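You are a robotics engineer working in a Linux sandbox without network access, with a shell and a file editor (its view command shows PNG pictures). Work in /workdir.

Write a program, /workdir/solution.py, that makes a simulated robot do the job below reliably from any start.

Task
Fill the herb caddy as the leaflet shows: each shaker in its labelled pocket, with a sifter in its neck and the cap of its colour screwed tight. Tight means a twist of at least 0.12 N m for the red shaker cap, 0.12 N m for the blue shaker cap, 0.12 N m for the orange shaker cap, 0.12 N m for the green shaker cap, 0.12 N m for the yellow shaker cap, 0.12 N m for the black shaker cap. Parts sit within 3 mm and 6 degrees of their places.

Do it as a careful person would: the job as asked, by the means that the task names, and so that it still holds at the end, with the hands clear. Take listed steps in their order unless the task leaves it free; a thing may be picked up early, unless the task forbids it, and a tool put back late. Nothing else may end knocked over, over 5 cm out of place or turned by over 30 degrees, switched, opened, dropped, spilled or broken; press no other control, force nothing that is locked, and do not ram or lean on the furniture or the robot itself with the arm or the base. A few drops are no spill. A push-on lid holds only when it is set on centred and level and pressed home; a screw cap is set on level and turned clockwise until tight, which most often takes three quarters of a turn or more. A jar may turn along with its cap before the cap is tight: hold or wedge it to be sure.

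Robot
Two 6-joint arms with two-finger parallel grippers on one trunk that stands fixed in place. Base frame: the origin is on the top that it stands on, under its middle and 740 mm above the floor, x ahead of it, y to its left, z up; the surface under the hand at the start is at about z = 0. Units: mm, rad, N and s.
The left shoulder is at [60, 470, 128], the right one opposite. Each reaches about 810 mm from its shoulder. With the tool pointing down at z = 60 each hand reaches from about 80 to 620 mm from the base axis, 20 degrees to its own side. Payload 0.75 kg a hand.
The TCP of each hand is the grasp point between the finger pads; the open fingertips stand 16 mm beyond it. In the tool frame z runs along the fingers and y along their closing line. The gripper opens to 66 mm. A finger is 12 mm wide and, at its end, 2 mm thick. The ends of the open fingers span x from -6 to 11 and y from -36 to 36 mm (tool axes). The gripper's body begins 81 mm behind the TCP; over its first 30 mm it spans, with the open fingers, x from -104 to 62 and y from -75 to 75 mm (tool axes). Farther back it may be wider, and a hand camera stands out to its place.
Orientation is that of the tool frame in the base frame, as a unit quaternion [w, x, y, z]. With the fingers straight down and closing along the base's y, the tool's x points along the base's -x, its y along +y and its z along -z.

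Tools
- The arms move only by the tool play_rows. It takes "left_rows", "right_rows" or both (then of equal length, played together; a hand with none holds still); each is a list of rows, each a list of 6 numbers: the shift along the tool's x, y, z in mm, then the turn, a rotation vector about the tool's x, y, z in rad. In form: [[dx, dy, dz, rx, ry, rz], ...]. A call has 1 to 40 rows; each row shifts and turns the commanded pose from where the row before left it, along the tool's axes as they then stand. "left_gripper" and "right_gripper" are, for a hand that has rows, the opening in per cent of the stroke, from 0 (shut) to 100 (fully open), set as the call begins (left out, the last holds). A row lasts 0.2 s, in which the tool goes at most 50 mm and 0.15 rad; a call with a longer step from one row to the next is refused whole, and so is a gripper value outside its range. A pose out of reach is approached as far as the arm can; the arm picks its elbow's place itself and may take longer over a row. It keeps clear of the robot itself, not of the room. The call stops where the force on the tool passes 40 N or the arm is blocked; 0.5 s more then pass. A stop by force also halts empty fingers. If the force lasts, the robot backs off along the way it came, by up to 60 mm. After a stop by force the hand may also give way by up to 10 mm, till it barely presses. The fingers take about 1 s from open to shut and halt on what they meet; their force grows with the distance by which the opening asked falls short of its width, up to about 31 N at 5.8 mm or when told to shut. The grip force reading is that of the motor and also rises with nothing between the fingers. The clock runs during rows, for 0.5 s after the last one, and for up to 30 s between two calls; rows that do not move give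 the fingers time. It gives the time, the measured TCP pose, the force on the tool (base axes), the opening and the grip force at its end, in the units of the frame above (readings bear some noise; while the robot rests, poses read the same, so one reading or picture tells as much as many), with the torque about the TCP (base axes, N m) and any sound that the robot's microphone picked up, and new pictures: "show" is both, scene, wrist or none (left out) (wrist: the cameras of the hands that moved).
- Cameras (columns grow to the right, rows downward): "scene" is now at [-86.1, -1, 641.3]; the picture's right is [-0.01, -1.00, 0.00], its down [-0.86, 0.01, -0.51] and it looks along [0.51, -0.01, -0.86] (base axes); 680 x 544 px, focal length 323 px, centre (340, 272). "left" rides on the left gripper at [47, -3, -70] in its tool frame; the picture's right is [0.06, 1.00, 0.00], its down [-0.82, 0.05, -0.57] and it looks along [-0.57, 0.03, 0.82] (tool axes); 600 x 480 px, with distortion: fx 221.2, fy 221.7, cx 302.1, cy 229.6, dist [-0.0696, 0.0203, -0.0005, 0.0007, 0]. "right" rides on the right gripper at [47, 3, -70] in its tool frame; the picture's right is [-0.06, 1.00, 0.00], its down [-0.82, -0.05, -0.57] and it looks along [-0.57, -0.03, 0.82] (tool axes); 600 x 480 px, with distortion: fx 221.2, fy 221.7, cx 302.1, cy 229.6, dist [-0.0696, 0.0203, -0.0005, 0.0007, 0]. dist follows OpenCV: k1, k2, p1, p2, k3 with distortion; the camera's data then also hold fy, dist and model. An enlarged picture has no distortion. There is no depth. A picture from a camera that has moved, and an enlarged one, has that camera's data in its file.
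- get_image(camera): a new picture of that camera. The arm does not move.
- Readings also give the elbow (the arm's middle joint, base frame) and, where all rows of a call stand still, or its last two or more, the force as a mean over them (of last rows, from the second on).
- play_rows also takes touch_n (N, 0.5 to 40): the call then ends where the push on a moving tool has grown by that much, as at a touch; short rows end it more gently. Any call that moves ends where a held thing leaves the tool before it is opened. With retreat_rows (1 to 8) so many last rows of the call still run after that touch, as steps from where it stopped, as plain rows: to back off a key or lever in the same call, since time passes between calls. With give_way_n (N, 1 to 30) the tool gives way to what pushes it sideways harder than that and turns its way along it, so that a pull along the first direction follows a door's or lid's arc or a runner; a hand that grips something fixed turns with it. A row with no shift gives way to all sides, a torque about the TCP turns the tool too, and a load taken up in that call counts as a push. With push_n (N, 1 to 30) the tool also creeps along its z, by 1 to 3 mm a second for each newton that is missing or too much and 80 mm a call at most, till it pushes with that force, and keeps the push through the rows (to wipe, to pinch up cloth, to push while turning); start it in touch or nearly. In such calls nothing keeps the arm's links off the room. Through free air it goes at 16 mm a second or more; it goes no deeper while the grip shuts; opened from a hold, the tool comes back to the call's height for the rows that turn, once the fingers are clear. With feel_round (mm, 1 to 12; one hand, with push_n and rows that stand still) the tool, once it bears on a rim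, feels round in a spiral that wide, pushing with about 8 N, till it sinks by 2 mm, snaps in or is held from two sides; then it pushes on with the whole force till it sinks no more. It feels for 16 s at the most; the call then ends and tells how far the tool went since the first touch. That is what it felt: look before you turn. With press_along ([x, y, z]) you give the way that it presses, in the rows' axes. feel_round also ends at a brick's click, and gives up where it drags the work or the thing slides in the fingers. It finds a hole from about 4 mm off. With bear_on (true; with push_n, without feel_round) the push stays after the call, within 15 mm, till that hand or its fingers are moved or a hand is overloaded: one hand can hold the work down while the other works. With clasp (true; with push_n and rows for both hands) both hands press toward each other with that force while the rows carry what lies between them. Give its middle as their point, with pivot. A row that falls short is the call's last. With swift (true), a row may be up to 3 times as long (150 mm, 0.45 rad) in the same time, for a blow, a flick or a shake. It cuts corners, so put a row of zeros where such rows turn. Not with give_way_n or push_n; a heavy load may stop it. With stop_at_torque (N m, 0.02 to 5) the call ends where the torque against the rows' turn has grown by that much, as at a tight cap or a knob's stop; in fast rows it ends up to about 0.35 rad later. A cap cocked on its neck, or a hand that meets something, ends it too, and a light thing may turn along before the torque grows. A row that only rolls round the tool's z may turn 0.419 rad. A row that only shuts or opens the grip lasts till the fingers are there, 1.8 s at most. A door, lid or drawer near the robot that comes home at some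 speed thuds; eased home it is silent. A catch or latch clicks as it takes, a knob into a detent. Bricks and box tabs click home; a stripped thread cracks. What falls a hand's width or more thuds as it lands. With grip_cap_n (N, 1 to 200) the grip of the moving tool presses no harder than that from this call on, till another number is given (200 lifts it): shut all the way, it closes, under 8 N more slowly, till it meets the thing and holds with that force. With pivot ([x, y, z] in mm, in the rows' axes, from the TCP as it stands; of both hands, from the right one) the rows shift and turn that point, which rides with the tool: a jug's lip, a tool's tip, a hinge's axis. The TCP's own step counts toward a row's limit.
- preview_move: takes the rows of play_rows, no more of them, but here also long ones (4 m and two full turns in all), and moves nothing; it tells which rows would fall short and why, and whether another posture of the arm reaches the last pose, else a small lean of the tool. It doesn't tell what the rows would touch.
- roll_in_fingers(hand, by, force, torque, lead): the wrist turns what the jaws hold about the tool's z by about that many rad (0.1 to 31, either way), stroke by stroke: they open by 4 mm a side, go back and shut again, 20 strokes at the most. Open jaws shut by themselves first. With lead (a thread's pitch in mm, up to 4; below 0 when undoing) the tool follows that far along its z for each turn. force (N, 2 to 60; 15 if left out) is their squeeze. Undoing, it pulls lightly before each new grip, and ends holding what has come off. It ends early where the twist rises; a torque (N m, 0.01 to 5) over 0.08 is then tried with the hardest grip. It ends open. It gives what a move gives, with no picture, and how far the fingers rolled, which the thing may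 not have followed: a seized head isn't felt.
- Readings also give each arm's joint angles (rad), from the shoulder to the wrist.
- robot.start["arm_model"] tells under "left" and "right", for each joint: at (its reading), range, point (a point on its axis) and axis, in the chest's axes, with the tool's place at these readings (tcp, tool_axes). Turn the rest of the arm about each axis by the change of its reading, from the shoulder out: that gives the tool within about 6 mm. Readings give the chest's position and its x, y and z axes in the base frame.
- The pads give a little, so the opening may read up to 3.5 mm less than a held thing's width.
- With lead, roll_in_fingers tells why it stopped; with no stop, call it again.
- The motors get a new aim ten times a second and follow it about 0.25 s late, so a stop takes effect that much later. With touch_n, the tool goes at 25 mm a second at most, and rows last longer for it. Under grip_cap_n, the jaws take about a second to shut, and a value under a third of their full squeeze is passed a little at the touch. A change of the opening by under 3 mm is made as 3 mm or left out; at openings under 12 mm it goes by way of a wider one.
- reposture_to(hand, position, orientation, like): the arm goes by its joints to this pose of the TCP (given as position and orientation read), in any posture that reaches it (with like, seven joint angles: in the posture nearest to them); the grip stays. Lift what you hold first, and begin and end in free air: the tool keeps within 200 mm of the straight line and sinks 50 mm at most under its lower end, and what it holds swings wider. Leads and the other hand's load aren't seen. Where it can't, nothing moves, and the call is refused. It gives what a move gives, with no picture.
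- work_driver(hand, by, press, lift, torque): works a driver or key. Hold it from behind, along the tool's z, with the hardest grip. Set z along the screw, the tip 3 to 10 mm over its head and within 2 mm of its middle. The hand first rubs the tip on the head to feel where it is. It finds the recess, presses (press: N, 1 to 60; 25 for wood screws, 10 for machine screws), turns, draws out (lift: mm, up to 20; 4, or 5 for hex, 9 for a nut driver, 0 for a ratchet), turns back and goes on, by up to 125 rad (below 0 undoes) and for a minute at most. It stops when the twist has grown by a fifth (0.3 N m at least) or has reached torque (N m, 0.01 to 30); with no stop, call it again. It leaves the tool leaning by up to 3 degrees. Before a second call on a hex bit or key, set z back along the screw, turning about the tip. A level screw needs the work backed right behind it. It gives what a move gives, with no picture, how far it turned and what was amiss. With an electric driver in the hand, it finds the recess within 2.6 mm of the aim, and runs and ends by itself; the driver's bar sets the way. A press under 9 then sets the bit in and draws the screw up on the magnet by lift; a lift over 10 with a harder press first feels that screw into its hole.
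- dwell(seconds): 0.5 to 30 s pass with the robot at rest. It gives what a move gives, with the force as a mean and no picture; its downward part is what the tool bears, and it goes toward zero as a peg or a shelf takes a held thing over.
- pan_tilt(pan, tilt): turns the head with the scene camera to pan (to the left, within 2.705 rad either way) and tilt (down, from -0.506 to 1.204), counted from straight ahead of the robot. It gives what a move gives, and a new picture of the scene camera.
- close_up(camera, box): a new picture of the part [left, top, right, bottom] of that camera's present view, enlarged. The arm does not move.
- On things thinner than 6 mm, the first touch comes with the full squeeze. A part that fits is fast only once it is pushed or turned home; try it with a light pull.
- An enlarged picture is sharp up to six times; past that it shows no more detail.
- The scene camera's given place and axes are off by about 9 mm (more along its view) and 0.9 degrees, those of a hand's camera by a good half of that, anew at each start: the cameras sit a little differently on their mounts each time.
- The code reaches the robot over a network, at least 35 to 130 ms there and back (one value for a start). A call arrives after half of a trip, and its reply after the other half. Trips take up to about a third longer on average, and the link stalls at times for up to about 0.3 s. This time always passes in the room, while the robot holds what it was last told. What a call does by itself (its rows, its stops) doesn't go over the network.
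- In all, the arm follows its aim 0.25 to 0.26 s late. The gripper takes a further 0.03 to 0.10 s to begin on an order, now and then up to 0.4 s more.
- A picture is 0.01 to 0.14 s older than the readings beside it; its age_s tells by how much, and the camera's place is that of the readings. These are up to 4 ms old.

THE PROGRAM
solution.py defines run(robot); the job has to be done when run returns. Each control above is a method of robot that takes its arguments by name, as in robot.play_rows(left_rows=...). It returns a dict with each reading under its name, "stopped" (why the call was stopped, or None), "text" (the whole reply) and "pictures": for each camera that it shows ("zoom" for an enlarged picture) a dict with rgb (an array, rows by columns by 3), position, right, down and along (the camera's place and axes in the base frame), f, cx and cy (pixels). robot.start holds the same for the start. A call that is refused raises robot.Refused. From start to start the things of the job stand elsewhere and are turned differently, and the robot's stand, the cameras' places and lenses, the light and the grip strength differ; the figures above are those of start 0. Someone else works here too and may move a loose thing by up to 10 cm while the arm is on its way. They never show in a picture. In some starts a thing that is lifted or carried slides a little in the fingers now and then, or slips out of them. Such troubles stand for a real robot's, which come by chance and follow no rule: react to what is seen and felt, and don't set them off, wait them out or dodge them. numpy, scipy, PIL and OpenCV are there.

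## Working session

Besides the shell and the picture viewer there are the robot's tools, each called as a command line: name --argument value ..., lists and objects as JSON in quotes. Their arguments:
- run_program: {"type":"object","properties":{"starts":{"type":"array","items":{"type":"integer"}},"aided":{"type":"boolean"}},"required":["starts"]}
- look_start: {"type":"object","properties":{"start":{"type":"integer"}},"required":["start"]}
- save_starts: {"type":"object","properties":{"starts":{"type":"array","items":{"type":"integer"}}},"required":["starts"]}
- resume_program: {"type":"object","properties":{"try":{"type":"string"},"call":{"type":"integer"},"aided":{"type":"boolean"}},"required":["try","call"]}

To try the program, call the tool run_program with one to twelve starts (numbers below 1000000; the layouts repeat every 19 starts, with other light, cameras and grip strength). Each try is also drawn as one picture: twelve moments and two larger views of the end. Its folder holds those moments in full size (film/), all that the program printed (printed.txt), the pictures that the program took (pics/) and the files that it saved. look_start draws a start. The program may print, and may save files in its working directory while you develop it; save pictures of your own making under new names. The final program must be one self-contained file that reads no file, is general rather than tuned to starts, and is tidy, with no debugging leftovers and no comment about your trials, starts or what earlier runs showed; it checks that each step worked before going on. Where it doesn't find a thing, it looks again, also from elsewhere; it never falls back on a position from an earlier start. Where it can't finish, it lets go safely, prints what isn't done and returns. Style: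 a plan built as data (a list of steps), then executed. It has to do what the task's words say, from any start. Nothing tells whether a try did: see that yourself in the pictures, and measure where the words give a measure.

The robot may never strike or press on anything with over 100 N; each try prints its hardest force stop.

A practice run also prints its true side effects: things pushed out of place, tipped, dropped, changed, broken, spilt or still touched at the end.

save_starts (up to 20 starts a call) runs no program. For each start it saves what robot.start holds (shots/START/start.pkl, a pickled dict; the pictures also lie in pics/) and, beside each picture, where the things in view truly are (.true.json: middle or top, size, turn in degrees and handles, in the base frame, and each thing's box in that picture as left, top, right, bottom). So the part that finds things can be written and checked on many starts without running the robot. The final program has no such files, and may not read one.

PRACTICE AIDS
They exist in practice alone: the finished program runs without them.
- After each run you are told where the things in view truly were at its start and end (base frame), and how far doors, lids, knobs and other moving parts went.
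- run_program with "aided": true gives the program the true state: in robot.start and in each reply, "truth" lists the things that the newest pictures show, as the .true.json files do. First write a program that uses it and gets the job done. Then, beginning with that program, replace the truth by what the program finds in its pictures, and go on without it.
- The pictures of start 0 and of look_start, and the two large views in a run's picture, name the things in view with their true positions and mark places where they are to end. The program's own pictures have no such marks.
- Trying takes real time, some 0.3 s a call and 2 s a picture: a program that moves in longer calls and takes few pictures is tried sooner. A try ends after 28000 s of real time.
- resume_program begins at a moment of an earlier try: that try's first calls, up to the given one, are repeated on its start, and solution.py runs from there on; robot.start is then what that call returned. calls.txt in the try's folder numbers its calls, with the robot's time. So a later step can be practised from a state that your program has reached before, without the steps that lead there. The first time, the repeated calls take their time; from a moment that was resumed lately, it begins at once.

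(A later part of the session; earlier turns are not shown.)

```bash
cd /workdir && cat src/p5_work.py
```

```text
# ------------------------------------------------------------------ handling

# How an upright thing is taken: the TCP's height over its foot, its axis along the tool's x, and the
# open gap.  A fallen one is pinched at the height of its waist, which then lies this deep in the tool.
Grasp = namedtuple("Grasp", "height ahead opening waist depth")
GRASPS = {"shaker": Grasp(58.0, 3.0, 60.0, 48.0, 6.0), "sifter": Grasp(23.5, 3.0, 47.0, 10.0, 12.0),
          "cap": Grasp(21.0, 0.0, 56.0, 12.0, 8.0)}
# How near to its shoulder's axis, and how far from it, an upright hand can pick.
FOOT_ROOM, PICKING_REACH = 150.0, 566.0
# How far the tool leans about its closing line to turn a thing: camera down, and camera up.
SWING = (-0.87, 0.70)


def leaning(yaw, lean):
    """The axes of a tool whose wrist is leant from the vertical towards its heading."""
    return turn(yaw * UP) @ turn([0, lean, 0]) @ DOWN


def pinch_of(thing, yaw, lean=0.0):
    """The tool pose that takes a fallen thing, with the fingertips just clear of what it lies on."""
    grasp, axes = GRASPS[thing.kind], leaning(yaw, lean)
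    tool = pose(axes, carried(thing.pose, grasp.waist * UP) - axes @ [3, 0, grasp.depth])
    tips = carried(tool, [(x, 0, TIP) for x in (-4, 10)])
    return shifted(tool, max(bottom_of(thing.kind, thing.pose) + 1.5 - tips[:, 2].min(), 0) * UP)


def grasp_of(arm, thing, yaw):
    """The tool pose, of this heading, that takes a thing; the wrist leans away from the arm's foot and the mast."""
    place, grasp, own = place_of(thing), GRASPS[thing.kind], yaw - yaw_of(thing.pose)
    lean = 0.3 * ramp(FOOT_ROOM + 22 - arm.chain.radius(place), 0, 45) * np.cos(arm.chain.roll_for(place, yaw))
    lean += 0.42 * ramp(MAST_RADIUS + 77 - apart(place, MAST), 0, 40) * np.cos(yaw - bearing(place))
    if slant_of(thing.pose) > LEANING:
        return pinch_of(thing, yaw, lean)
    upright = thing.pose @ pointing_down(grasp.ahead * heading(own) + grasp.height * UP, own)
    return upright @ about(np.array([grasp.ahead, 0, TIP - 4]), turn([0, lean, 0]))


def yaws_for(kind, T):
    """The headings from which a thing of this kind and pose can be held."""
    if slant_of(T) > LEANING and tilt_of(T) > 0.2:
        return bearing(T[:3, 2]) + np.array([0, np.pi])
    return yaw_of(T) + np.arange(0, 2 * np.pi - 0.01, np.pi / 2 if kind == "shaker" else np.pi / 12)


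def squared(kind, seat):
    """How a thing sits in the tool once the pads have centred it and turned it to lie flat between them."""
    axes = turn([0, -pitch_of(seat), 0]) @ DOWN
    twist = yaw_of(pose(axes.T) @ seat)
    twist -= wrapped(twist, np.pi / 2) if kind == "shaker" else 0
    waist = GRASPS[kind].waist * UP
    return pose(axes @ turn(twist * UP), carried(seat, waist) * [1, 0, 1] - axes @ waist)


def unevenness(view, thing, yaw):
    """How strong the edges are where the fingertips would come down: a tray's rim shows so."""
    across, along = heading(yaw + np.pi / 2), heading(yaw)
    spots = grid([*range(-32, -21, 2), *range(22, 33, 2)], range(-12, 9, 2))
    middle = at_height(place_of(thing), bottom_of(thing.kind, thing.pose) + 9)
    points = middle + spots[..., :1] * across + spots[..., 1:] * along
    grey = np.log(view.sample(view.pixels(points)).mean(-1) + 10)
    change = [np.abs(np.diff(part, axis=axis))[np.delete(seen, 0, axis) & np.delete(seen, -1, axis)]
              for part, seen in zip(np.split(grey, 2), np.split(view.shows(points), 2)) for axis in (0, 1)]
    return float(np.mean(np.append(ramp(np.concatenate(change), 0.06, 0.2), 0.1)))


class Hands(Bench):
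    """Takes things up and puts them down."""

    def merit(self, arm, tool, opening, place):
        """How good a tool pose is to work in: clear of things and of the arm's own foot, and easy on the wrist."""
        roll = abs(arm.chain.roll_for(place, yaw_of(tool)))
        points = carried(tool, hand(opening))
        ahead = max(points[:, 0].max() - 500, 0)
        cramped = max(FOOT_ROOM + 35 * min(roll, 1) - arm.chain.radius(place), 0)
        cramped += max(MAST_RADIUS + 10 - apart(points, MAST).min(), 0)
        balked = sum(apart(tool[:3, 3], other[:3, 3]) < 15 and abs(wrapped(yaw_of(tool) - yaw_of(other))) < 0.4
                     for other in self.balked)
        return (min(self.clearance(points, place), 12) - roll - 100 * (roll > FULL_ROLL)
                - 3 * cramped - 0.1 * ahead - 40 * balked)

    def best_yaw(self, arm, thing, view=None):
        def merit(yaw):
            rough = unevenness(view, thing, yaw) if view and thing.kind != "shaker" else 0
            return self.merit(arm, grasp_of(arm, thing, yaw), GRASPS[thing.kind].opening, place_of(thing)) - 60 * rough

        return max(yaws_for(thing.kind, thing.pose), key=merit)

    def shut_on(self, arm, thing, tool):
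        """Shuts the fingers on a thing at this tool pose; gives the thing as it then sits in the tool."""
        self.balked.append(tool)
        arm.move(tool, speed=12)
        if arm.tool[2, 3] > tool[2, 3] + 7:
            raise Trouble(f"something is in the way to the {thing.kind}")
        arm.settle(tool, level=1.5, upright=0.8 if thing.kind == "sifter" else 1.5)
        seat = squared(thing.kind, inverse(arm.tool) @ thing.pose)
        arm.grip(0)
        if not fingers_on(arm, thing.kind):
            raise Trouble(f"the fingers did not close on the {thing.kind}")
        self.balked.pop()
        return thing._replace(pose=seat)

    def close_on(self, arm, thing, yaw):
        """Takes a last close look at a thing from just above it, goes down and shuts the fingers."""
        tool = grasp_of(arm, thing, yaw)
        top = carried(inverse(tool) @ thing.pose, body_of(thing.kind))[:, 2].min()
        self.balked.append(tool)
        arm.travel(tool @ pose(None, (top - TIP - 8) * UP), SAFE_HEIGHT, GRASPS[thing.kind].opening)
        thing = self.sight(arm, thing, 8, doubt_of(thing))
        if thing is None:
            raise Trouble("the part has gone from under the hand")
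        self.balked.pop()
        if thing.kind == "shaker" or slant_of(thing.pose) > LEANING:
            yaw = min(yaws_for(thing.kind, thing.pose), key=lambda other: abs(wrapped(other - yaw)))
        tool = grasp_of(arm, thing, yaw)
        miss = carried(inverse(tool), arm.tool[:3, 3])
        if np.hypot(*miss[:2]) > 2.5:
            arm.settle(tool @ pose(None, miss[2] * UP), level=1.5, upright=2.5, tries=3)
        return self.shut_on(arm, thing, tool)

    def approach(self, arm, thing):
        """Takes the open hand to where it would come down on a thing from."""
        tool = grasp_of(arm, thing, self.best_yaw(self.use(arm), thing))
        back = max(SAFE_HEIGHT - tool[2, 3], 60) / -tool[2, 2]
        arm.travel(tool @ pose(None, -back * UP), SAFE_HEIGHT, GRASPS[thing.kind].opening)

    def pick(self, arm, thing):
        self.approach(arm, thing)
        self.forget(thing)
        thing, view = self.examine(arm, thing)
        if thing is None:
            raise Trouble("the part is not where it was")
        yaw = self.best_yaw(arm, thing, view)
        if thing.kind != "shaker" and tilt_of(thing.pose) > 0.9 and self.wedged(arm, thing, yaw):
            self.work_free(arm, thing)
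            raise Trouble(f"the {thing.kind} had to be taken out of a gap first")
        if not self.lift(arm, self.close_on(arm, thing, yaw)):
            self.let_go(arm)
            self.lift(arm, self.close_on(arm, thing, yaw))

    def lift(self, arm, gripped):
        """Lifts a gripped thing a little and looks at it; False if it has slid and stayed behind."""
        arm.held = gripped
        try:
            arm.move(arm.tool @ pose(None, -15 * UP), speed=12)
            arm.regain_aim()
        except Trouble:
            self.let_go(arm)
            raise
        self.check_held(arm)
        slide = place_of(arm.held)[2] - place_of(gripped)[2]
        if slide < 4:
            arm.held = gripped
        return slide < 9

    def wedged(self, arm, thing, yaw):
        """Whether the fingers have no room on both sides of a thing, or have failed there before."""
        tool, place = grasp_of(arm, thing, yaw), place_of(thing)
        return (self.clearance(carried(tool, hand(KINDS[thing.kind].width + 4)), place) < 0
                or any(apart(tool[:3, 3], other[:3, 3]) < 15 for other in self.balked))

    def work_free(self, arm, thing):
        """Takes a disc that stands on its edge by its two faces, and leaves it on the open table."""
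        place, (_, thickness, width, _) = place_of(thing), KINDS[thing.kind]
        tool = max((pointing_down(place + 12 * UP, bearing(thing.pose[:3, 2]) + side * np.pi / 2) for side in (-1, 1)),
                   key=lambda tool: self.merit(arm, tool, thickness + 22, place))
        arm.travel(shifted(tool, 35 * UP), SAFE_HEIGHT, thickness + 22)
        arm.move(tool, speed=10)
        arm.grip(0)
        if arm.opening < thickness / 2:
            raise Trouble(f"the fingers did not close on the {thing.kind}")
        places, room = self.free_places([arm])
        free = at_height(places[room.argmax()], width / 2 + arm.tool[2, 3] - place[2])
        target = pointing_down(free, bearing(free - arm.chain.shoulder))
        arm.travel(shifted(target, 20 * UP), SAFE_HEIGHT + 10)
        arm.move(target, speed=5, free=False)
        arm.drops.append(free)
        self.let_go(arm)

    def search(self):
        """Seeks the missing parts with the hands' cameras: where one was lost, in the caddy, all over the table."""
        lookouts = [(arm, at_height(place, 0)) for arm in self.arms for place in arm.drops[-1:]]
        lookouts += [(self.nearer_arm(self.caddy[:3, 3]), self.caddy[:3, 3])]
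        lookouts += [(arm, at_height(place, 0) * arm.mirror) for arm in self.arms for place in LOOKOUTS]
        self.follow_hints()
        for arm, place in lookouts:
            if self.missing():
                self.use(arm).travel(arm.chain.looking_at(place, 300, self.search_rolls[0]), 180)
                view = arm.look(place + 140 * heading(np.arange(8) * np.pi / 4))
                floors = [2.0] + [POCKET_FLOOR, CADDY_TOP, POCKET_FLOOR + NECK] * int(self.caddy_gap(place) < 40)
                self.gather([(view, place[:2] - 130, place[:2] + 130, floor) for floor in floors], LYING, FALLEN)
                self.follow_hints()
        if self.missing():
            self.search_rolls.rotate(-1)
            self.mistaken = []

    def follow_hints(self):
        """Takes a close look at each place where a missing part may be."""
        while self.hints:
            hint = self.hints.pop(0)
            if self.is_new(hint, self.mistaken):
                self.mistaken.append(hint)
                arm = self.nearer_arm(place_of(hint))
                self.approach(arm, hint)
                thing = self.examine(arm, hint)[0]
                if thing and self.is_new(thing):
                    self.mistaken.pop()
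                    self.note(thing)

    def holding(self, arm, place, yaw, above=0.0):
        """The tool pose, of about this heading, in which the held thing stands at a pose or above it."""
        twist = yaw - yaw_of(place @ inverse(arm.held.pose))
        if arm.held.kind == "shaker":
            twist -= wrapped(twist, np.pi / 2)
        tool = place @ standing(above * UP, twist) @ inverse(arm.held.pose)
        return arm.chain.within_reach(tool, arm.held.pose[:3, 3])

    def bring(self, arm, target):
        """Takes the lowest way to a tool pose, so that nothing can fall far, and feels the grip after each leg."""
        chain, ends, depth = arm.chain, np.array([arm.tool[:3, 3], target[:3, 3]]), arm.load[:, 2].max()
        detours = np.vstack([np.zeros(3), 75 * heading(np.arange(12) * np.pi / 6)])
        routes = []
        for first in ends[0] + detours:
            for last in ends[1] + detours:
                corners = np.array([ends[0], first, last, ends[1]])
                along = np.r_[0, np.cumsum(apart(corners[1:], corners[:-1]))]
                marks = np.linspace(0, along[-1], int(along[-1] / 12) + 2)
                places = np.stack([np.interp(marks, along, part) for part in corners.T], 1)
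                radii = chain.radius(places)
                if (places[:, 0].max() < ends[:, 0].max() + 10 and radii.max() < max(PICKING_REACH, *radii[[0, -1]]) + 1
                        and radii.min() > min(200, *radii[[0, -1]]) - 1):
                    routes.append(places)
        if not routes:
            arm.travel(target, SAFE_HEIGHT - TIP + depth)
            return
        heights = np.split(self.headroom(arm, np.vstack(routes)), np.cumsum([len(places) for places in routes])[:-1])
        places, heights = min(zip(routes, heights), key=lambda pair: np.sum((pair[1] - depth + 20) ** 2))
        heights = np.minimum(heights, SAFE_HEIGHT - TIP + depth)
        heights[-1] = max(heights[-1], target[2, 3])
        steps = np.abs(np.arange(len(places)) - np.arange(len(places))[:, None])
        places[:, 2] = np.max(heights - 14 * np.maximum(steps - 1, 0), 1)
        attitudes = np.linspace(chain.polar(arm.tool)[3:], chain.polar(target)[3:], len(places))
        route = [chain.from_polar(np.r_[chain.polar(pose(DOWN, place))[:3], attitude])
                 for place, attitude in zip(places, attitudes)]
        route = [route[0], *route[1:-1:2], route[-1], target]
        for leg in np.array_split(route, len(route) // 6 + 1):
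            arm.move(*leg, speed=35)

    def carry(self, arm, place, above, outward=None):
        """Brings the held thing over a pose, its camera looking `outward` if it can; gives the heading."""
        def merit(yaw):
            facing_out = 0 if outward is None else 3 * np.cos(yaw - bearing(outward))
            return self.merit(arm, self.holding(arm, place, yaw), arm.opening + 10, place[:3, 3]) + facing_out

        yaw = max(yaws_for(arm.held.kind, place), key=merit)
        self.bring(arm, self.holding(arm, place, yaw, above))
        return yaw

    def let_go(self, arm, by=13):
        """Opens the fingers and draws them straight up."""
        arm.held = None
        if not arm.lost:
            arm.relax()
        arm.grip(min(arm.opening + by, STROKE))
        arm.move(raised(arm.tool, SAFE_HEIGHT), speed=25, free=False)

    def free_places(self, arms):
        """Places on the bare table that these arms reach, and how much room there is round each."""
        places = at_height(grid(np.arange(15, 420, 5), np.arange(-400, 401, 5)).reshape(-1, 2), 0)
        reach = np.array([arm.chain.radius(places) for arm in arms])
        open_table = self.open_table(places)
        room = [self.caddy_gap(places) - 55, open_table - 45, np.full(len(places), 20)]
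        room += [apart(places, post.place) - post.radius - (115 if post.top > 120 else 55) for post in self.posts()]
        room = np.min(room, 0) - 0.05 * np.abs(reach.max(0) - 400)
        fit = (open_table > 32) & (reach.max(0) < PICKING_REACH) & (room > -45)
        if not fit.any():
            raise Trouble("there is no free place on the table")
        return places[fit], room[fit]

    def touch_down(self, arm, tool):
        """Lowers the held thing from above a tool pose in which it rests on the table; gives it as it lies."""
        arm.move(shifted(tool, 4 * UP), speed=8, free=False)
        if arm.tool[2, 3] < tool[2, 3] + 10:
            arm.move(shifted(tool, -3 * UP), speed=3, free=False)
        thing = arm.held._replace(pose=arm.tool @ arm.held.pose)
        if arm.tool[2, 3] > tool[2, 3] + 6:
            self.bumps.append(Post(place_of(thing), 10, TRAY_RIM))
            raise Trouble("the table is not free there")
        return thing._replace(pose=shifted(thing.pose, -bottom_of(thing.kind, thing.pose) * UP))

    def set_down(self, arm, arms):
        """Stands the held thing on the table, if it can where all these arms reach it."""
        if abs(pitch_of(self.use(arm).held.pose)) > LEANING:
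            thing = self.stand_up(arm)
        else:
            places, room = self.free_places(arms)
            place = standing(places[room.argmax()])
            yaw = self.carry(arm, place, 22)
            self.check_held(arm)
            thing = self.touch_down(arm, self.holding(arm, place, yaw))
        self.loose.append(thing._replace(pose=on_table(thing.pose)))
        self.let_go(arm)
        return self.loose[-1]

    def turning_place(self, arm):
        """A free place, and a heading square to the arm, at which the hand has room to lean both ways."""
        swung = np.vstack([carried(pose(leaning(0, lean), 20 * UP), hand(STROKE)) for lean in (*SWING, 0)]
                          + [at_height(grid((-45, 0, 45), (-22, 22)).reshape(-1, 2), 0)])
        places = self.free_places([arm])[0]
        places = places[(places[:, :2] % 15 == 0).all(1) & (np.abs(arm.chain.radius(places) - 370) < 140)]
        choices = [(place, bearing(place - arm.chain.shoulder) + side * np.pi / 2)
                   for place in places for side in (-1, 1)]
        if not choices:
            raise Trouble("there is no room to turn a thing over")
        sweeps = np.array([carried(standing(*choice), swung) for choice in choices])
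        room = np.minimum(np.maximum(self.open_table(sweeps), sweeps[..., 2] - TRAY_RIM + 15).min(1), 25)
        room += [min(self.clearance(sweep, None), 40) for sweep in sweeps]
        return choices[np.argmax(room - 0.02 * apart(sweeps.mean(1), arm.tool[:3, 3]))]

    def stand_up(self, arm):
        """Stands up a thing held askew: lays it down, leans the hand and grips it anew, as often as need be."""
        place, yaw = self.turning_place(arm)
        kind = arm.held.kind

        def resting_tool(lean, above=0.0):
            return resting(kind, leaning(yaw, lean) @ arm.held.pose[:3, :3], place, above) @ inverse(arm.held.pose)

        self.bring(arm, resting_tool(0, 20))
        gripped = 0.0
        for _ in range(4):
            self.check_held(arm)
            pitch = wrapped(pitch_of(arm.held.pose) - 0.3) + 0.3
            quarters = min(range(-2, 3), key=lambda count: (
                max(abs(pitch - count * np.pi / 2 - np.mean(SWING)), 1.0), abs(count)))
            lean = pitch - quarters * np.pi / 2
            arm.move(*[resting_tool(step, 14) for step in np.linspace(gripped, lean, 5)], speed=15)
            thing = self.touch_down(arm, resting_tool(lean))
            if quarters == 0:
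                return thing
            arm.held, gripped = None, SWING[quarters < 0]
            arm.relax()
            arm.grip(arm.opening + 7)
            swing = [pinch_of(thing, yaw, step) for step in np.linspace(lean, gripped, 5)]
            arm.move(*[shifted(tool, 3 * UP) for tool in swing], speed=15, free=False)
            arm.held = self.shut_on(arm, thing, swing[-1])
            arm.move(shifted(arm.tool, 14 * UP), speed=10)
        raise Trouble(f"the {kind} cannot be stood up")
```

```bash
cd /workdir && cat src/p6_job.py
```

```text
# ------------------------------------------------------------------ the job

# Each part's way in: how far above its place the last look is taken, the rim is met and nothing can catch
# any more; and how far past its place it is pressed.
Entry = namedtuple("Entry", "view rim inside press")
ENTRIES = {"shaker": Entry(40.0, 20.5, 17.0, 3.0), "sifter": Entry(32.0, 6.0, 3.2, 4.0),
           "cap": Entry(35.0, 14.0, 10.0, 4.0)}
EASY_REACH, WORKING_REACH, LONGEST_SLIDE = 549.0, 557.0, 42.0
# Twists as the wrist reads them, its own friction included; 0.12 N m is asked for.
FIRM, TIGHT = 0.18, 0.35
# How far the wrist rolls, how far it gives for each N m, and how far a shaker turns in its pocket.
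WRIST_STOP, WRIST_GIVE, POCKET_PLAY = 2.85, 0.125, 0.12


class Job(Hands):
    """The steps of the plan; each can be called again after a trouble."""

    def __init__(self, robot):
        super().__init__(robot)
        self.doubted = None
        self.tight = set()

    def reach_to(self, places):
        """How far the nearer arm has to reach to each place."""
        return np.min([arm.chain.radius(places) for arm in self.arms], 0)

    # -- the caddy

    def best_slide(self, pockets):
        """The shift over bare table that brings these pockets within easy reach, the caddy staying near its home."""
        ring = grid(*[np.linspace(-half - 7, half + 7, 25) for half in CADDY_HALF])
        ring = carried(self.caddy, at_height(np.vstack([ring[0], ring[-1], ring[:, 0], ring[:, -1]]), 0))
        eye = self.overview.camera[:3, 3]

        def cost(shift):
            swept = np.vstack([ring + share * shift for share in (0.25, 0.5, 0.75, 1)])
            in_front = swept + (eye - swept) * CADDY_TOP / eye[2]
            swept = swept[np.minimum(self.caddy_gap(swept), self.caddy_gap(in_front)) > 4]
            near = any((apart(swept, place_of(thing)) < 25).any() for thing in self.loose)
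            blocked = shift.any() and (near or not self.bare(swept).all())
            strain = max(self.reach_to(pockets + shift).max() - EASY_REACH, 0)
            return 10 * strain + np.linalg.norm(shift) + 1e4 * blocked

        shifts = at_height(grid(np.arange(-90, 1, 3), np.arange(-90, 91, 3)).reshape(-1, 2), 0)
        astray = apart(self.caddy[:3, 3] + shifts, self.caddy_home)
        return min(shifts[astray <= max(LONGEST_SLIDE, *astray[~shifts.any(1)])], key=cost)

    def draw_caddy_near(self):
        """Slides the caddy a little, if a pocket is beyond both arms' reach, by a wall or a shaker in it."""
        pockets = np.array([self.pocket(colour)[:3, 3] for colour in POCKETS if colour not in self.tight])
        if self.reach_to(pockets).max() < WORKING_REACH:
            return
        if any(arm.held for arm in self.arms):
            self.clear_hands()
        shift = self.best_slide(pockets)
        if np.linalg.norm(shift) < 5:
            return
        if ("shaker", "red") in self.seated:
            handle = standing((*POCKETS["red"], POCKET_FLOOR + GRASPS["shaker"].height))
        else:
            handle = standing((*np.mean([POCKETS["red"], POCKETS["black"]], 0), CADDY_TOP - 13 + TIP))
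        arm = self.use(self.nearer_arm(carried(self.caddy, handle[:3, 3])))
        own = min((0, np.pi), key=lambda own: abs(arm.chain.roll_for(self.caddy[:3, 3], yaw_of(self.caddy) + own)))
        handle = handle @ pointing_down(3 * heading(own), own)
        for height in (SAFE_HEIGHT + 20, handle[2, 3] + 30):
            arm.travel(raised(self.caddy @ handle, height), SAFE_HEIGHT, 56)
            self.check_caddy(arm)
        arm.move(self.caddy @ handle, speed=12)
        arm.grip(0)
        if not 33 < arm.opening < 46:
            raise Trouble("the fingers did not close on the caddy")
        tool, lead = arm.tool, shift
        for _ in range(5):
            arm.move(shifted(tool, lead), speed=5, free=False)
            left = shift - at_height(arm.tool[:3, 3] - tool[:3, 3], 0)
            if left @ shift < 2.5 * np.linalg.norm(shift):
                break
            lead = lead + 0.7 * left
        self.caddy = shifted(self.caddy, at_height(arm.tool[:3, 3] - tool[:3, 3], 0))
        self.let_go(arm)
        self.check_caddy(arm)

    # -- bringing a part

    def fetch(self, kind, colour):
        """Takes a part into a hand that reaches its pocket, by way of the table if it lies too far off."""
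        self.draw_caddy_near()
        pocket = self.pocket(colour)[:3, 3]
        able = [arm for arm in self.arms if arm.chain.radius(pocket) < WORKING_REACH] or [self.nearer_arm(pocket)]

        def taker(thing):
            arms = [arm for arm in able if arm.chain.radius(place_of(thing)) < PICKING_REACH]
            return min(arms or self.arms, key=lambda arm: arm.chain.radius(place_of(thing)))

        holder = next((arm for arm in self.arms if arm.held), None)
        if holder is None:
            things = [thing for thing in self.loose if thing.kind == kind and thing.colour in (colour, None)]
            if not things:
                raise Trouble(f"no {kind} is to be found")
            takers = [taker(thing) for thing in things]
            thing = min(things, key=lambda thing: (slant_of(thing.pose) > 0.1, taker(thing) not in able,
                                                   -takers.count(taker(thing)), apart(place_of(thing), pocket)))
            holder = taker(thing)
            self.pick(holder, thing)
        for _ in range(3):
            if holder in able and not askew(holder.held):
                return self.use(holder)
            thing = self.set_down(holder, self.arms)
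            holder = taker(thing)
            self.pick(holder, thing)
        raise Trouble(f"the {kind} cannot be brought to its place")

    # -- putting it in

    def note_shaker(self, colour, seen):
        """Keeps where a shaker stands, as far as its pocket's play allows."""
        seat = inverse(self.caddy) @ seen
        place = POCKETS[colour] + np.clip(seat[:2, 3] - POCKETS[colour], -2.5, 2.5)
        self.seated["shaker", colour] = standing(at_height(place, POCKET_FLOOR), yaw_of(seat))

    def check_shaker(self, arm, colour):
        """Measures where a shaker stands in its pocket, if enough of it shows."""
        shaker = self.caddy @ self.seated["shaker", colour]
        view = self.towards(arm, arm.look(carried(shaker, 1.2 * body_of("shaker"))), shaker[:3, 3])
        fit = find_near(view, "shaker", colour, shaker, 2, IN_POCKET)
        if fit is not None:
            self.note_shaker(colour, fit.pose)

    def insert(self, arm, colour):
        """Lowers the held part into its place, and keeps hold of it."""
        kind = arm.held.kind
        place = self.seat_for(kind, colour)
        yaw = self.carry(arm, place, ENTRIES[kind].view, place[:3, 3] - self.caddy[:3, 3])
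        for attempt in range(5):
            self.check_caddy(arm)
            if kind != "shaker":
                self.check_shaker(arm, colour)
            if not self.check_held(arm, doubted=attempt > 0) or askew(arm.held):
                raise Trouble(f"the {kind} does not sit well in the fingers")
            place = self.seat_for(kind, colour)
            if self.lower(arm, place, self.wind_up(arm) if kind == "cap" else yaw, feel=attempt > 1):
                self.seat(kind, colour, yaw_of(arm.tool @ arm.held.pose))
                return
            arm.relax()
            arm.move(raised(arm.tool, self.holding(arm, place, yaw, ENTRIES[kind].view)[2, 3]), speed=10, free=False)
            arm.move(self.holding(arm, place, yaw, ENTRIES[kind].view))
        raise Trouble(f"the {kind} does not go in")

    def lower(self, arm, place, yaw, feel):
        """Centres the held part over the rim and lets it in, if need be by feeling round; True if it is home."""
        entry = ENTRIES[arm.held.kind]

        def height():
            return (arm.tool @ arm.held.pose)[2, 3] - place[2, 3]

        def below(level):
            return height() < level and apart((arm.tool @ arm.held.pose)[:3, 3], place[:3, 3]) < 6

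        hover = arm.over(self.holding(arm, place, yaw, entry.rim), 5)
        arm.move(hover, speed=10)
        arm.settle(hover, arm.held.pose[:3, 3], level=0.6)
        for depth in (1, 3, 5.5):
            if not below(entry.inside):
                arm.dip(height() - entry.inside + depth)
        if feel and not below(entry.inside):
            arm.let_feel(arm.rows([STILL] * 3, push_n=10, feel_round=3))
            arm.relax()
        if not below(entry.inside):
            return False
        if height() > 7:
            arm.move(arm.over(self.holding(arm, place, yaw), 3), speed=6, free=False)
        for _ in range(4):
            before = height()
            arm.dip(min(before, 6) + entry.press)
            if not 2.5 < height() < before - 2:
                break
        if arm.held.kind != "shaker":
            self.check_held(arm)
        return below(3.5) and slant_of(arm.tool @ arm.held.pose) < 0.12

    def confirm(self, arm, kind, colour):
        """Looks whether a part that has been let go sits in its place, and gives its pose.

        After a second look in vain the part is taken out again or, if it is not seen, counts as loose;
        only a cap that was felt to be tight is left as it is.
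        """
        caddy = self.fit_caddy(arm, arm.look(), on_table(self.caddy), NEAR_BY)
        self.caddy = self.caddy if caddy is None else caddy
        place = self.caddy @ self.seated[kind, colour]
        seen = self.sight(arm, Thing(kind, colour, place), 10, STANDING)
        again, self.doubted = self.doubted == (kind, colour), None
        if seen and sits(seen, place):
            if kind == "shaker":
                self.note_shaker(colour, seen.pose)
            return seen.pose
        if not again:
            self.doubted = kind, colour
            self.seek_caddy(arm)
        elif colour in self.tight:
            return place
        else:
            del self.seated[kind, colour]
            if seen:
                self.pick(arm, seen._replace(colour=None if kind == "sifter" else colour))
        raise Trouble(f"the {kind} does not sit in its place")

    def is_seated(self, kind, colour):
        """Whether a part is in its place; first, with empty hands, all that is missing is sought."""
        if not any(arm.held for arm in self.arms):
            self.search()
        return (kind, colour) in self.seated

    def put_in(self, kind, colour):
        if not self.is_seated(kind, colour):
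            arm = self.fetch(kind, colour)
            self.insert(arm, colour)
            self.let_go(arm)
        else:
            arm = self.hover_over(colour)
        self.confirm(arm, kind, colour)

    def hover_over(self, colour):
        pocket = self.pocket(colour)[:3, 3]
        arm = self.use(self.nearer_arm(pocket))
        roll = np.clip(arm.chain.roll_for(pocket, bearing(pocket - self.caddy[:3, 3])), -FULL_ROLL, FULL_ROLL)
        yaw = bearing(pocket - arm.chain.shoulder) + roll
        arm.travel(pointing_down(at_height(pocket, SAFE_HEIGHT), yaw), SAFE_HEIGHT, STROKE)
        return arm

    # -- screwing a cap

    def wind_up(self, arm):
        """Rolls the free hand back as far as it goes; gives its heading."""
        arm.roll(-FULL_ROLL - arm.wrist, 0.35)
        return yaw_of(arm.tool)

    def nip_up(self, arm):
        """Turns on in small steps, reading the twist at rest; True once it is high, or has long been firm."""
        firm = 0
        for step in range(30):
            if arm.wrist > WRIST_STOP + 0.06 or step > 5 and not firm:
                break
            arm.roll(0.025, 0.025)
            firm += arm.twist > FIRM
            if firm >= (2 if arm.twist > TIGHT else 20):
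                return True
        return False

    def twist(self, arm, colour):
        """Turns a gripped cap until it is tight or the wrist can go no farther, and lets go of it.

        The square pocket holds the shaker, which is turned back to the middle of its play at the end.
        """
        start, seat = arm.wrist, self.seated["cap", colour]
        for _ in range(5):
            if arm.wrist > WRIST_STOP - 0.05 or not fingers_on(arm, "cap"):
                break
            arm.roll(min(3.8, WRIST_STOP - arm.wrist), 0.1, THREAD_PITCH, stop_at_torque=0.1)
            if (arm.reply["stopped"] or arm.twist > FIRM) and self.nip_up(arm):
                self.tight.add(colour)
                arm.roll(-POCKET_PLAY - WRIST_GIVE * arm.twist, 0.05)
                break
        sunk = np.inf if colour in self.tight else THREAD_PITCH * (arm.wrist - start) / (2 * np.pi)
        self.seated["cap", colour] = shifted(seat, -min(sunk, seat[2, 3] - POCKET_FLOOR - SCREWED_DOWN) * UP)
        self.let_go(arm, STROKE)

    def screw_on(self, colour):
        if not self.is_seated("cap", colour):
            arm = self.fetch("cap", colour)
            self.insert(arm, colour)
            arm.held = None
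            self.twist(arm, colour)
        else:
            arm = self.hover_over(colour)
        for _ in range(4):
            seen = self.confirm(arm, "cap", colour)
            if colour in self.tight:
                return
            self.close_on(arm, Thing("cap", colour, standing(seen[:3, 3])), self.wind_up(arm))
            if self.seated["cap", colour][2, 3] > POCKET_FLOOR + NECK - 1:
                arm.dip(ENTRIES["cap"].press)
            self.twist(arm, colour)
        raise Trouble("the cap does not get tight")

    # -- troubles and the end

    def recover(self, afresh):
        """Frees the hands and looks at everything anew; a thing still held is set down only to start afresh."""
        for arm in self.arms:
            if arm.held:
                arm.move(raised(arm.tool, SAFE_HEIGHT - TIP + arm.load[:, 2].max()), speed=20, free=False)
            else:
                self.let_go(arm)
        self.survey()
        if afresh:
            self.clear_hands()

    def clear_hands(self):
        """Leaves both hands empty and clear of the work."""
        for arm in self.arms:
            if arm.held:
                self.set_down(arm, [arm])
            self.park(arm)


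ORDER = ("orange", "red", "green", "blue", "black", "yellow")
Step = namedtuple("Step", "words action arguments")
PLAN = ([Step("find the caddy and its parts", Job.survey, ())]
        + [Step(f"calibrate the {side} arm", Job.calibrate, (side,)) for side in ("right", "left")]
        + [Step("look for any part that the head did not find", Job.search, ())]
        + [Step(f"stand the {colour} shaker in its pocket", Job.put_in, ("shaker", colour)) for colour in ORDER]
        + [Step(f"put a sifter in the {colour} shaker", Job.put_in, ("sifter", colour)) for colour in ORDER]
        + [Step(f"screw the {colour} cap tight", Job.screw_on, (colour,)) for colour in ORDER]
        + [Step("clear the hands", Job.clear_hands, ())])
ATTEMPTS = 7


def carry_out(job, step):
    """Tries a step, again after each trouble; True once it has worked."""
    for attempt in range(ATTEMPTS):
        try:
            if attempt:
                job.recover(afresh=attempt > 1)
            step.action(job, *step.arguments)
            return True
        except (Trouble, job.robot.Refused, ValueError) as trouble:
            print(f"{step.words}: {trouble}")
    return False


def run(robot):
    job = Job(robot)
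    for number, step in enumerate(PLAN):
        if not carry_out(job, step):
            carry_out(job, PLAN[-1])
            print("Not done: " + "; ".join(step.words for step in PLAN[number:-1]))
            return
    print("The caddy is filled.")
```

```bash
cd /workdir && ls runs/062_start310 && wc -l runs/062_start310/out.txt && grep -n -i "blue" runs/062_start310/out.txt | head -60
```

```text
calls.txt
film
film.png
fit_0173_shaker.pkl
fit_0304_shaker.pkl
fit_0444_shaker.pkl
fit_0474_shaker.pkl
fit_0487_shaker.pkl
fit_0809_shaker.pkl
fit_0872_shaker.pkl
joints.pkl
moves.txt
out.txt
pics
printed.txt
solution.py
state_01.pkl
state_02.pkl
state_03.pkl
state_04.pkl
state_05.pkl
state_06.pkl
state_07.pkl
state_08.pkl
state_09.pkl
state_10.pkl
state_11.pkl
state_12.pkl
state_13.pkl
state_14.pkl
state_15.pkl
state_16.pkl
state_17.pkl
state_18.pkl
state_19.pkl
state_20.pkl
state_21.pkl
state_22.pkl
state_end.pkl
479 runs/062_start310/out.txt
86:STEP 7 stand the blue shaker in its pocket call 227 t 330.0 real 338
87:      see shaker blue w20 [-0.1  0.8  0.2 -0.   0.2 -0.3] s0.92 n103 #232
89:      see shaker blue w8 [-0.2  0.1 -0.5 -0.1  0.2 -0.1] s0.96 n107 #234
90:      see shaker blue w8 [ 0.6 -0.   0.3  0.  -0.6  0.2] s0.88 n70 #239
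92:    lift shaker blue True [ 2.5  0.  59. ] y-180.0 t0.2
93:    pick ('left', 'shaker', 'blue', '[435.7 171.4   3.2] y11.9 t0.0', 41.4) #227-239
95:      see shaker blue w8 [-0.5 -0.4  0.1 -0.4  0.6  0.4] s0.91 n74 #244
102:      see shaker blue w10 [ 0.3 -0.8 -0.7 -0.   0.   0.1] s0.73 n82 #259
214:STEP 13 put a sifter in the blue shaker call 456 t 636.5 real 638
223:      see shaker blue w2 [ 0.3  0.3  0.  -0.   0.   0.6] s0.52 n51 #474
231:      see shaker blue w2 NONE #487
239:      see sifter blue w10 [ 0.3 -0.2  0.1 -0.1  0.  -0.6] s1.00 n100 #502
403:STEP 19 screw the blue cap tight call 853 t 1237.0 real 1463
404:      see cap blue w20 [-1.8  1.7  1.7  0.   0.1 -4.7] s0.99 n94 #858
406:      see cap blue w8 [-0.4 -0.5 -1.1  0.1 -0.1 -3.2] s0.96 n97 #861
407:      see cap blue w8 [ 0.9 -0.2 -0.1 -0.8 -0.7 -0.3] s0.96 n72 #867
409:    lift cap blue True [ 0.4 -0.  20.5] y3.4 t0.4
410:    pick ('left', 'cap', 'blue', '[359.  238.7   2.5] y0.8 t0.0', 42.2) #853-867
412:      see shaker blue w2 NONE #872
413:      see cap blue w8 [-0.8  0.1 -0.   0.1  0.7  1.3] s0.89 n68 #873
418:      see cap blue w8 [ 0.1 -0.2 -0.1 -0.2 -0.9 -1. ] s0.96 n73 #881
422:      see cap blue w10 [-0.1  0.6  1.3  0.1  0.1 -1.5] s0.93 n95 #888
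424:      see cap blue w8 [-0.2 -0.   0.1  0.1  0.   1.3] s0.91 n92 #891
426:      see cap blue w10 [-0.2  0.9  0.1 -0.1 -0.  -2.8] s0.95 n95 #915
```

```bash
cd /workdir && cat src/p3_arm.py
```

```text
# ------------------------------------------------------------------ the arms

JOINTS = [0, 1, 3, 4, 5, 6]
DEAD_BAND = np.array([2.5, 12.5, 6.0, 3.0, 3.0, 2.5]) / 1000
USUAL_LAG = np.array([0.0, 2.0, -7.0, 0.0, 0.0, 0.0]) / 1000
LAG_PER_MM = np.array([0.0, -0.046, 0.0, 0.0, 0.0, 0.0]) / 1000
SCATTER = np.array([1.5, 3.0, 4.0, 2.0, 3.0, 2.5]) / 1000
STRAIGHT_ELBOW, WRIST_TO_TCP, FULL_REACH, FULL_ROLL = 0.3, 200.0, 590.0, 2.8
STROKE, TIP = 66.0, 16.0
# The noise of a read place over that of a read joint, in mm per rad.
FINENESS = 250.0
# Under this opening the fingers hold a shaker by its neck, and it hangs so much lower than it was taken.
NECK_OPENING, NECK_DROP = 37.8, 19.5
STILL = [0.0] * 6
SIGHT = np.array([-0.25, 0.0, 0.97])
# What an arm's readings may be off by: joint offsets, sag of shoulder and elbow with reach,
# a shift of the arm's foot, and a nudge of the camera on its mount.
ERROR_SIZES = np.array([0.03] * 6 + [0.015] * 2 + [12, 12, 6] + [4] * 3 + [0.008] * 3)


def fingers(opening):
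    """Convex pieces that cover both fingers as the hand's camera sees them, in the tool's frame."""
    pieces = ([(8.5, 0, 16), (8.5, 2.5, 16), (-2, 0, 16), (9, 23, -18), (-42, 14, -52)],
              [(9, 23, -18), (9, 110, -22), (-42, 14, -52), (-29, 13, -67), (9, 110, -67)])
    return [(np.array(piece) + [0, opening / 2, 0]) * [1, side, 1] for piece in pieces for side in (-1, 1)]


def hand(opening):
    """Points on the outside of the fingers and of the gripper's body, in the tool's frame."""
    profile = ((-3, 9, 2.5, 16), (-7, 9, 7, 8), (-12, 9, 12, 0), (-25, 9, 23, -18), (-30, 9, 45, -24))
    half = [(x, opening / 2 + y, z) for back, front, y, z in profile for x in (back, front)]
    half += [(62, 15, -60), (25, 75, -81), (-25, 75, -81), (-70, 30, -81), (-104, 25, -81), (-104, 0, -81)]
    half += [(x, 25, z) for x in (-60, 60) for z in (-125, -170)]
    return np.vstack([np.array(half) * [1, side, 1] for side in (-1, 1)])


def read_pose(reply, side):
    w, x, y, z = reply[side + "_orientation"]
    return pose(Rotation.from_quat([x, y, z, w]).as_matrix(), reply[side + "_position"])


class Chain:
    """An arm's kinematics, both as the motors read them and as they truly are."""

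    def __init__(self, start, side):
        model = {key: np.array(value) for key, value in start["arm_model"][side].items()}
        chest = pose(np.array(start["chest axes"], float).T, start["chest position"])
        self.zero, self.limits = model["at"][JOINTS], model["range"][JOINTS]
        self.limits[2, 0] = STRAIGHT_ELBOW
        self.points = carried(chest, model["point"][JOINTS])
        self.axes = model["axis"][JOINTS] @ chest[:3, :3].T
        self.axes /= np.linalg.norm(self.axes, axis=1, keepdims=True)
        self.home = chest @ pose(turn(turn_of(model["tool_axes"].T)), model["tcp"])
        self.shoulder = self.points[1]
        self.clockwise = np.sign(self.axes[5] @ self.home[:3, 2])
        self.mount = inverse(read_pose(start, side)) @ camera_pose(start["pictures"][side])
        self.errors = np.zeros(len(ERROR_SIZES))

    def forward(self, joints):
        """The tool's pose as it would be read, and its Jacobian."""
        T, points, axes = np.eye(4), [], []
        for rotation, point, axis in zip(turn(self.axes * (joints - self.zero)[:, None]), self.points, self.axes):
            points.append(carried(T, point))
            axes.append(T[:3, :3] @ axis)
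            T = T @ pose(rotation, point - rotation @ point)
        T = T @ self.home
        return T, np.hstack([np.cross(axes, T[:3, 3] - points), axes]).T

    def backward(self, target, joints):
        """The joints, nearest to the given ones, at which this pose would be read."""
        for _ in range(40):
            T, jacobian = self.forward(joints)
            step = np.linalg.lstsq(jacobian, way_between(T, target), rcond=None)[0]
            joints = np.clip(joints + step * min(1, 0.3 / (np.abs(step).max() + 1e-12)), *self.limits.T)
            if np.abs(step).max() < 1e-5:
                break
        return joints

    def offsets(self, place):
        reach = apart(place, self.shoulder) / 450 - 1
        return self.errors[:6] + reach * np.r_[0, self.errors[6:8], 0, 0, 0]

    def true_pose(self, joints):
        place = self.forward(joints + self.errors[:6])[0][:3, 3] + self.errors[8:11]
        return shifted(self.forward(joints + self.offsets(place))[0], self.errors[8:11])

    def joints_for(self, target, near):
        offsets = self.offsets(target[:3, 3])
        return self.backward(shifted(target, -self.errors[8:11]), near + offsets) - offsets

    def camera(self):
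        """The hand camera's pose in the tool's frame."""
        return self.mount @ nudge(self.errors[11:])

    def fit_errors(self, sightings, caddy):
        """Fits the errors to sightings of the caddy: (joints, its pose for the camera, firmness).

        Returns the worst miss that is left, in standard deviations.
        """
        slack = np.diag([0.25] * 3 + [0.0012] * 3) ** 2
        weights = [np.linalg.cholesky(np.linalg.inv(np.linalg.inv(firmness) + slack)).T for *_, firmness in sightings]

        def misses(scaled):
            self.errors = scaled * ERROR_SIZES
            view = self.camera()
            return np.concatenate([scaled] + [weight @ nudge_of(inverse(caddy) @ self.true_pose(joints) @ view @ seen)
                                              for weight, (joints, seen, _) in zip(weights, sightings)])

        best = least_squares(misses, self.errors / ERROR_SIZES, ftol=1e-4)
        return float(np.abs(misses(best.x)).max())

    def looking_at(self, point, distance, roll, lean=(0, 0)):
        """A tool pose within reach from which the camera sees this point clear of the fingers."""
        azimuth = bearing(np.asarray(point) - self.shoulder)
        for outward in np.arange(lean[0], 0.9, 0.01):
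            rotation = turn(azimuth * UP) @ turn([lean[1], -outward, 0]) @ turn(roll * UP) @ DOWN
            target = pose(rotation, point - rotation @ (self.mount[:3, 3] + distance * SIGHT))
            if self.stretch(target) <= FULL_REACH - 15:
                return target
        raise Trouble("that place cannot be looked at")

    def radius(self, places):
        return apart(places, self.shoulder + self.errors[8:11])

    def stretch(self, target):
        """How far the wrist is from the shoulder when the tool has this pose."""
        wrist = target[:3, 3] - WRIST_TO_TCP * target[:3, 2]
        return float(np.linalg.norm(wrist - self.shoulder - self.errors[8:11]))

    def within_reach(self, target, point=(0, 0, 0)):
        """The pose itself, or leant outward about a point of the tool as little as it takes to reach it."""
        axis = np.cross(heading(bearing(target[:3, 3] - self.shoulder)), UP)
        for lean in np.arange(0, 0.7, 0.005):
            leant = about(carried(target, point), turn(lean * axis)) @ target
            if self.stretch(leant) <= FULL_REACH:
                return leant
        raise Trouble("that place is out of reach")

    def polar(self, T):
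        """A pose as azimuth, radius, height, two tilts and roll: good numbers to interpolate."""
        azimuth = bearing(T[:3, 3] - self.shoulder)
        local = turn(-azimuth * UP) @ T[:3, :3]
        axis = np.cross(-UP, local[:, 2])
        tilt = axis * tilt_of(T) / max(np.linalg.norm(axis), 1e-9)
        return np.array([azimuth, apart(T[:3, 3], self.shoulder), T[2, 3], *tilt[:2], yaw_of(turn(-tilt) @ local)])

    def from_polar(self, numbers):
        azimuth, radius, z, *tilt, roll = numbers
        return pose(turn(azimuth * UP) @ turn([*tilt, 0]) @ turn(roll * UP) @ DOWN,
                    at_height(self.shoulder + radius * heading(azimuth), z))

    def roll_for(self, place, yaw):
        return wrapped(yaw - bearing(np.asarray(place) - self.shoulder))


class Arm:
    """Moves one hand to true poses, making up for the dead band of each joint."""

    def __init__(self, robot, side):
        self.robot, self.side = robot, side
        self.mirror = np.array([1, 1 if side == "left" else -1, 1])
        self.chain = Chain(robot.start, side)
        self.take(robot.start)
        self.aim = self.joints.copy()
        self.lag = USUAL_LAG.copy()
        self.lost = True
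        self.held = None
        self.drops = []
        self.gains = np.ones(3)
        self.lens = View(robot.start["pictures"][side], np.eye(4), self.gains)

    def take(self, reply):
        """Keeps a reply's readings; the TCP's place, which is read more finely, refines the joints."""
        joints = np.array(reply[self.side + "_joint angles"])[JOINTS]
        T, jacobian = self.chain.forward(joints)
        slope, miss = jacobian[:3], reply[self.side + "_position"] - T[:3, 3]
        self.joints = joints + slope.T @ np.linalg.solve(slope @ slope.T + FINENESS ** 2 * np.eye(3), miss)
        self.opening = reply[self.side + "_opening"]
        self.twist = -float(self.tool[:3, 2] @ reply[self.side + "_moment"])
        self.reply = reply
        return reply

    @property
    def tool(self):
        return self.chain.true_pose(self.joints)

    @property
    def wrist(self):
        """How far the wrist is rolled clockwise."""
        return self.chain.clockwise * self.joints[5]

    @property
    def load(self):
        """Points that span the held thing, in the tool's frame."""
        return carried(self.held.pose, body_of(self.held.kind))

    def look(self, points=None):
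        """A picture of the hand's camera with the fingers masked; given points, a close-up of them."""
        if points is None:
            picture = self.robot.get_image(camera=self.side)["pictures"][self.side]
            gains = balance_of(picture["rgb"])
            self.gains = self.gains if gains is None else gains
        else:
            self.lens.camera = self.tool @ self.chain.camera()
            picture = self.robot.close_up(camera=self.side, box=self.lens.box_round(points))["pictures"]["zoom"]
        view = View(picture, self.tool @ self.chain.camera(), self.gains)
        return view.without(carried(self.tool, piece) for piece in fingers(self.opening))

    def rows(self, rows, opening=None, **options):
        """Plays rows with this hand."""
        options[self.side + "_rows"] = [[float(value) for value in row] for row in rows]
        if opening is not None:
            options[self.side + "_gripper"] = float(np.clip(100 * opening / STROKE, 0, 100))
        return self.mind_load(self.robot.play_rows(**options))

    def mind_load(self, reply):
        """Takes a reply, and feels whether the held thing has slid down or is lost."""
        before = self.opening
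        self.take(reply)
        if self.held and self.opening < KINDS[self.held.kind].width - 12:
            self.held = None
            self.drops.append(self.tool[:3, 3])
            self.let_feel(reply)
            raise Trouble("the part has slipped from the fingers")
        if self.held and self.held.kind == "shaker" and self.opening < NECK_OPENING <= before:
            self.held = self.held._replace(pose=self.held.pose @ pose(None, -NECK_DROP * UP))
            self.let_feel(reply)
            raise Trouble("the shaker has slid down in the fingers")
        return reply

    def grip(self, opening):
        self.rows([STILL], opening)

    def relax(self):
        """Stops pressing on whatever the tool touches."""
        if self.lost:
            self.regain_aim()
        else:
            self.command([self.aim_for(self.joints)])

    def aim_for(self, joints):
        """The commanded joints under which the arm rests at these."""
        return joints + self.lag + LAG_PER_MM * self.chain.radius(self.chain.forward(joints)[0][:3, 3])

    def roll(self, angle, step, pitch=0.0, **options):
        """Rolls the tool clockwise, by at most `step` a row, following a thread of this pitch."""
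        count, ahead = max(int(np.ceil(abs(angle) / step)), 1), pitch * angle / (2 * np.pi)
        aim = self.aim + np.r_[np.zeros(5), self.chain.clockwise * angle]
        self.aim = self.chain.backward(self.chain.forward(aim)[0] @ pose(None, ahead * UP), aim)
        if self.rows([[0, 0, ahead / count, 0, 0, angle / count]] * count + [STILL], **options)["stopped"]:
            self.let_feel(self.reply)

    def let_feel(self, reply):
        """Takes the reply of a call in which the robot chose its own aim."""
        self.take(reply)
        self.aim, self.lost = self.aim_for(self.joints), True
        return reply

    def regain_aim(self):
        """Sets the commanded pose anew, since it drifts over many rows and the robot changes it at a stop."""
        aim = self.aim_for(self.joints)
        T = self.chain.forward(aim)[0]
        x, y, z, w = Rotation.from_matrix(T[:3, :3]).as_quat()
        self.lost = False
        with suppress(self.robot.Refused):
            self.mind_load(self.robot.reposture_to(hand=self.side, position=T[:3, 3].tolist(),
                                                   orientation=[w, x, y, z], like=np.insert(aim, 2, 0).tolist()))
            self.aim = aim

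    def command(self, aims, opening=None):
        """Leads the commanded joints through these aims; False if the robot stopped on the way."""
        rows = []
        for aim in aims:
            count = 1
            while True:
                poses = [self.chain.forward(joints)[0] for joints in np.linspace(self.aim, aim, count + 1)]
                steps = np.array([nudge_of(inverse(a) @ b) for a, b in zip(poses, poses[1:])])
                if (np.linalg.norm(steps.reshape(-1, 2, 3), axis=2) < [49, 0.148]).all():
                    break
                count += 1
            rows.extend(steps)
            self.aim = aim
        rows.append(STILL)
        for first in range(0, len(rows), 40):
            if self.rows(rows[first:first + 40], opening)["stopped"]:
                break
        if self.reply["stopped"] or np.abs(self.aim - self.joints).max() > 0.25:
            self.let_feel(self.reply)
            return False
        return True

    def follow(self, path, opening=None, free=True):
        """Goes through joint values, each joint led by its lag and, while it moves, by its dead band."""
        if self.lost:
            self.regain_aim()
        aims, last, way = [], self.joints, np.zeros(6)
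        for joints in path:
            moves = np.abs(joints - last) > 0.0008
            way = np.where(moves, np.sign(joints - last), way)
            last = np.where(moves, joints, last)
            aims.append(self.aim_for(last) + way * DEAD_BAND)
        done = self.command(aims, opening)
        if done and free:
            self.lag += np.clip(0.25 * (last - self.joints), -0.005, 0.005)
            self.lag = np.clip(self.lag, USUAL_LAG - 0.014, USUAL_LAG + 0.014)
        return done

    def path_through(self, targets, speed):
        """Joint values, one a row, for an eased move round the shoulder through these poses."""
        chain = self.chain
        keys = np.array([chain.polar(T) for T in [self.tool, *targets]])
        change = np.abs(np.diff(keys, axis=0))
        length = np.maximum(np.linalg.norm(change[:, :3] * [keys[:, 1].max(), 1, 1], axis=1) / speed,
                            (change[:, 0] + np.linalg.norm(change[:, 3:], axis=1)) / 0.14)
        path, joints = [], self.joints
        for first, last, rows in zip(keys, keys[1:], length):
            count = int(np.ceil(1.3 * rows + 1e-6))
            shares = np.arange(1, count + 1) / count
            for share in shares - 0.045 * np.sin(2 * np.pi * shares):
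                joints = chain.joints_for(chain.within_reach(chain.from_polar(first + share * (last - first))), joints)
                path.append(joints)
        return path

    def move(self, *targets, speed=45.0, opening=None, free=True):
        """Goes through these poses, at `speed` mm a row at most."""
        if not self.follow(self.path_through(targets, speed), opening, free) and free:
            raise Trouble(f"the {self.side} arm was stopped: {self.reply['stopped']}")

    def travel(self, target, height, opening=None):
        """Goes to a pose by way of a safe height."""
        here = self.tool
        over = [raised(T, height) for T in (here, target) if T[2, 3] < height - 3]
        near = apart(here[:3, 3], target[:3, 3]) < 12 and abs(wrapped(yaw_of(here) - yaw_of(target))) < 0.3
        if not near:
            self.regain_aim()
        self.move(*([] if near else over), target, opening=opening)

    def hinged(self, joints, rise):
        """These joints, with the shoulder alone turned so that the tool rises by some mm."""
        return joints + np.eye(6)[1] * rise / self.chain.forward(joints)[1][2, 1]

    def over(self, target, rise):
        """The pose from which a dip of this depth leads to the target."""
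        return self.chain.true_pose(self.hinged(self.chain.joints_for(target, self.joints), rise))

    def dip(self, depth):
        """Lowers the tool by the shoulder alone: with the other joints at rest it keeps its line best."""
        self.follow([self.hinged(self.joints, -depth * share) for share in (0.5, 1)], free=False)

    def settle(self, target, point=(0, 0, 0), level=0.8, upright=1.5, tries=8, free=True):
        """Small moves of few joints, till a point of the tool is at its place in the target pose."""
        weights = 1 / np.array([level, level, upright, 0.02, 0.02, 0.025])
        target = self.chain.within_reach(target, point)
        for left in range(tries, -1, -1):
            tool = self.tool
            miss = weights * way_between(tool @ pose(None, point), target @ pose(None, point))
            if max(np.hypot(*miss[:2]), np.hypot(*miss[3:5]), *np.abs(miss[[2, 5]])) < 1 + 0.1 * (tries - left):
                return True
            if left:
                jacobian = self.chain.forward(self.joints)[1]
                jacobian[:3] += np.cross(jacobian[3:].T, tool[:3, :3] @ np.asarray(point, float)).T
                self.follow([self.joints + surest_step(jacobian * weights[:, None], miss)], free=free)
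        return False


def surest_step(jacobian, miss):
    """The joint step that mends a miss best, given that each joint that moves stops a little off."""
    best, least = None, np.inf
    for count in range(1, 64):
        used = np.array([count >> i & 1 for i in range(6)], bool)
        step = np.zeros(6)
        step[used] = np.linalg.lstsq(jacobian[:, used], miss, rcond=None)[0]
        cost = np.sum((jacobian @ step - miss) ** 2) + np.sum((jacobian * used * SCATTER) ** 2)
        if cost < least:
            best, least = step, cost
    return best
```

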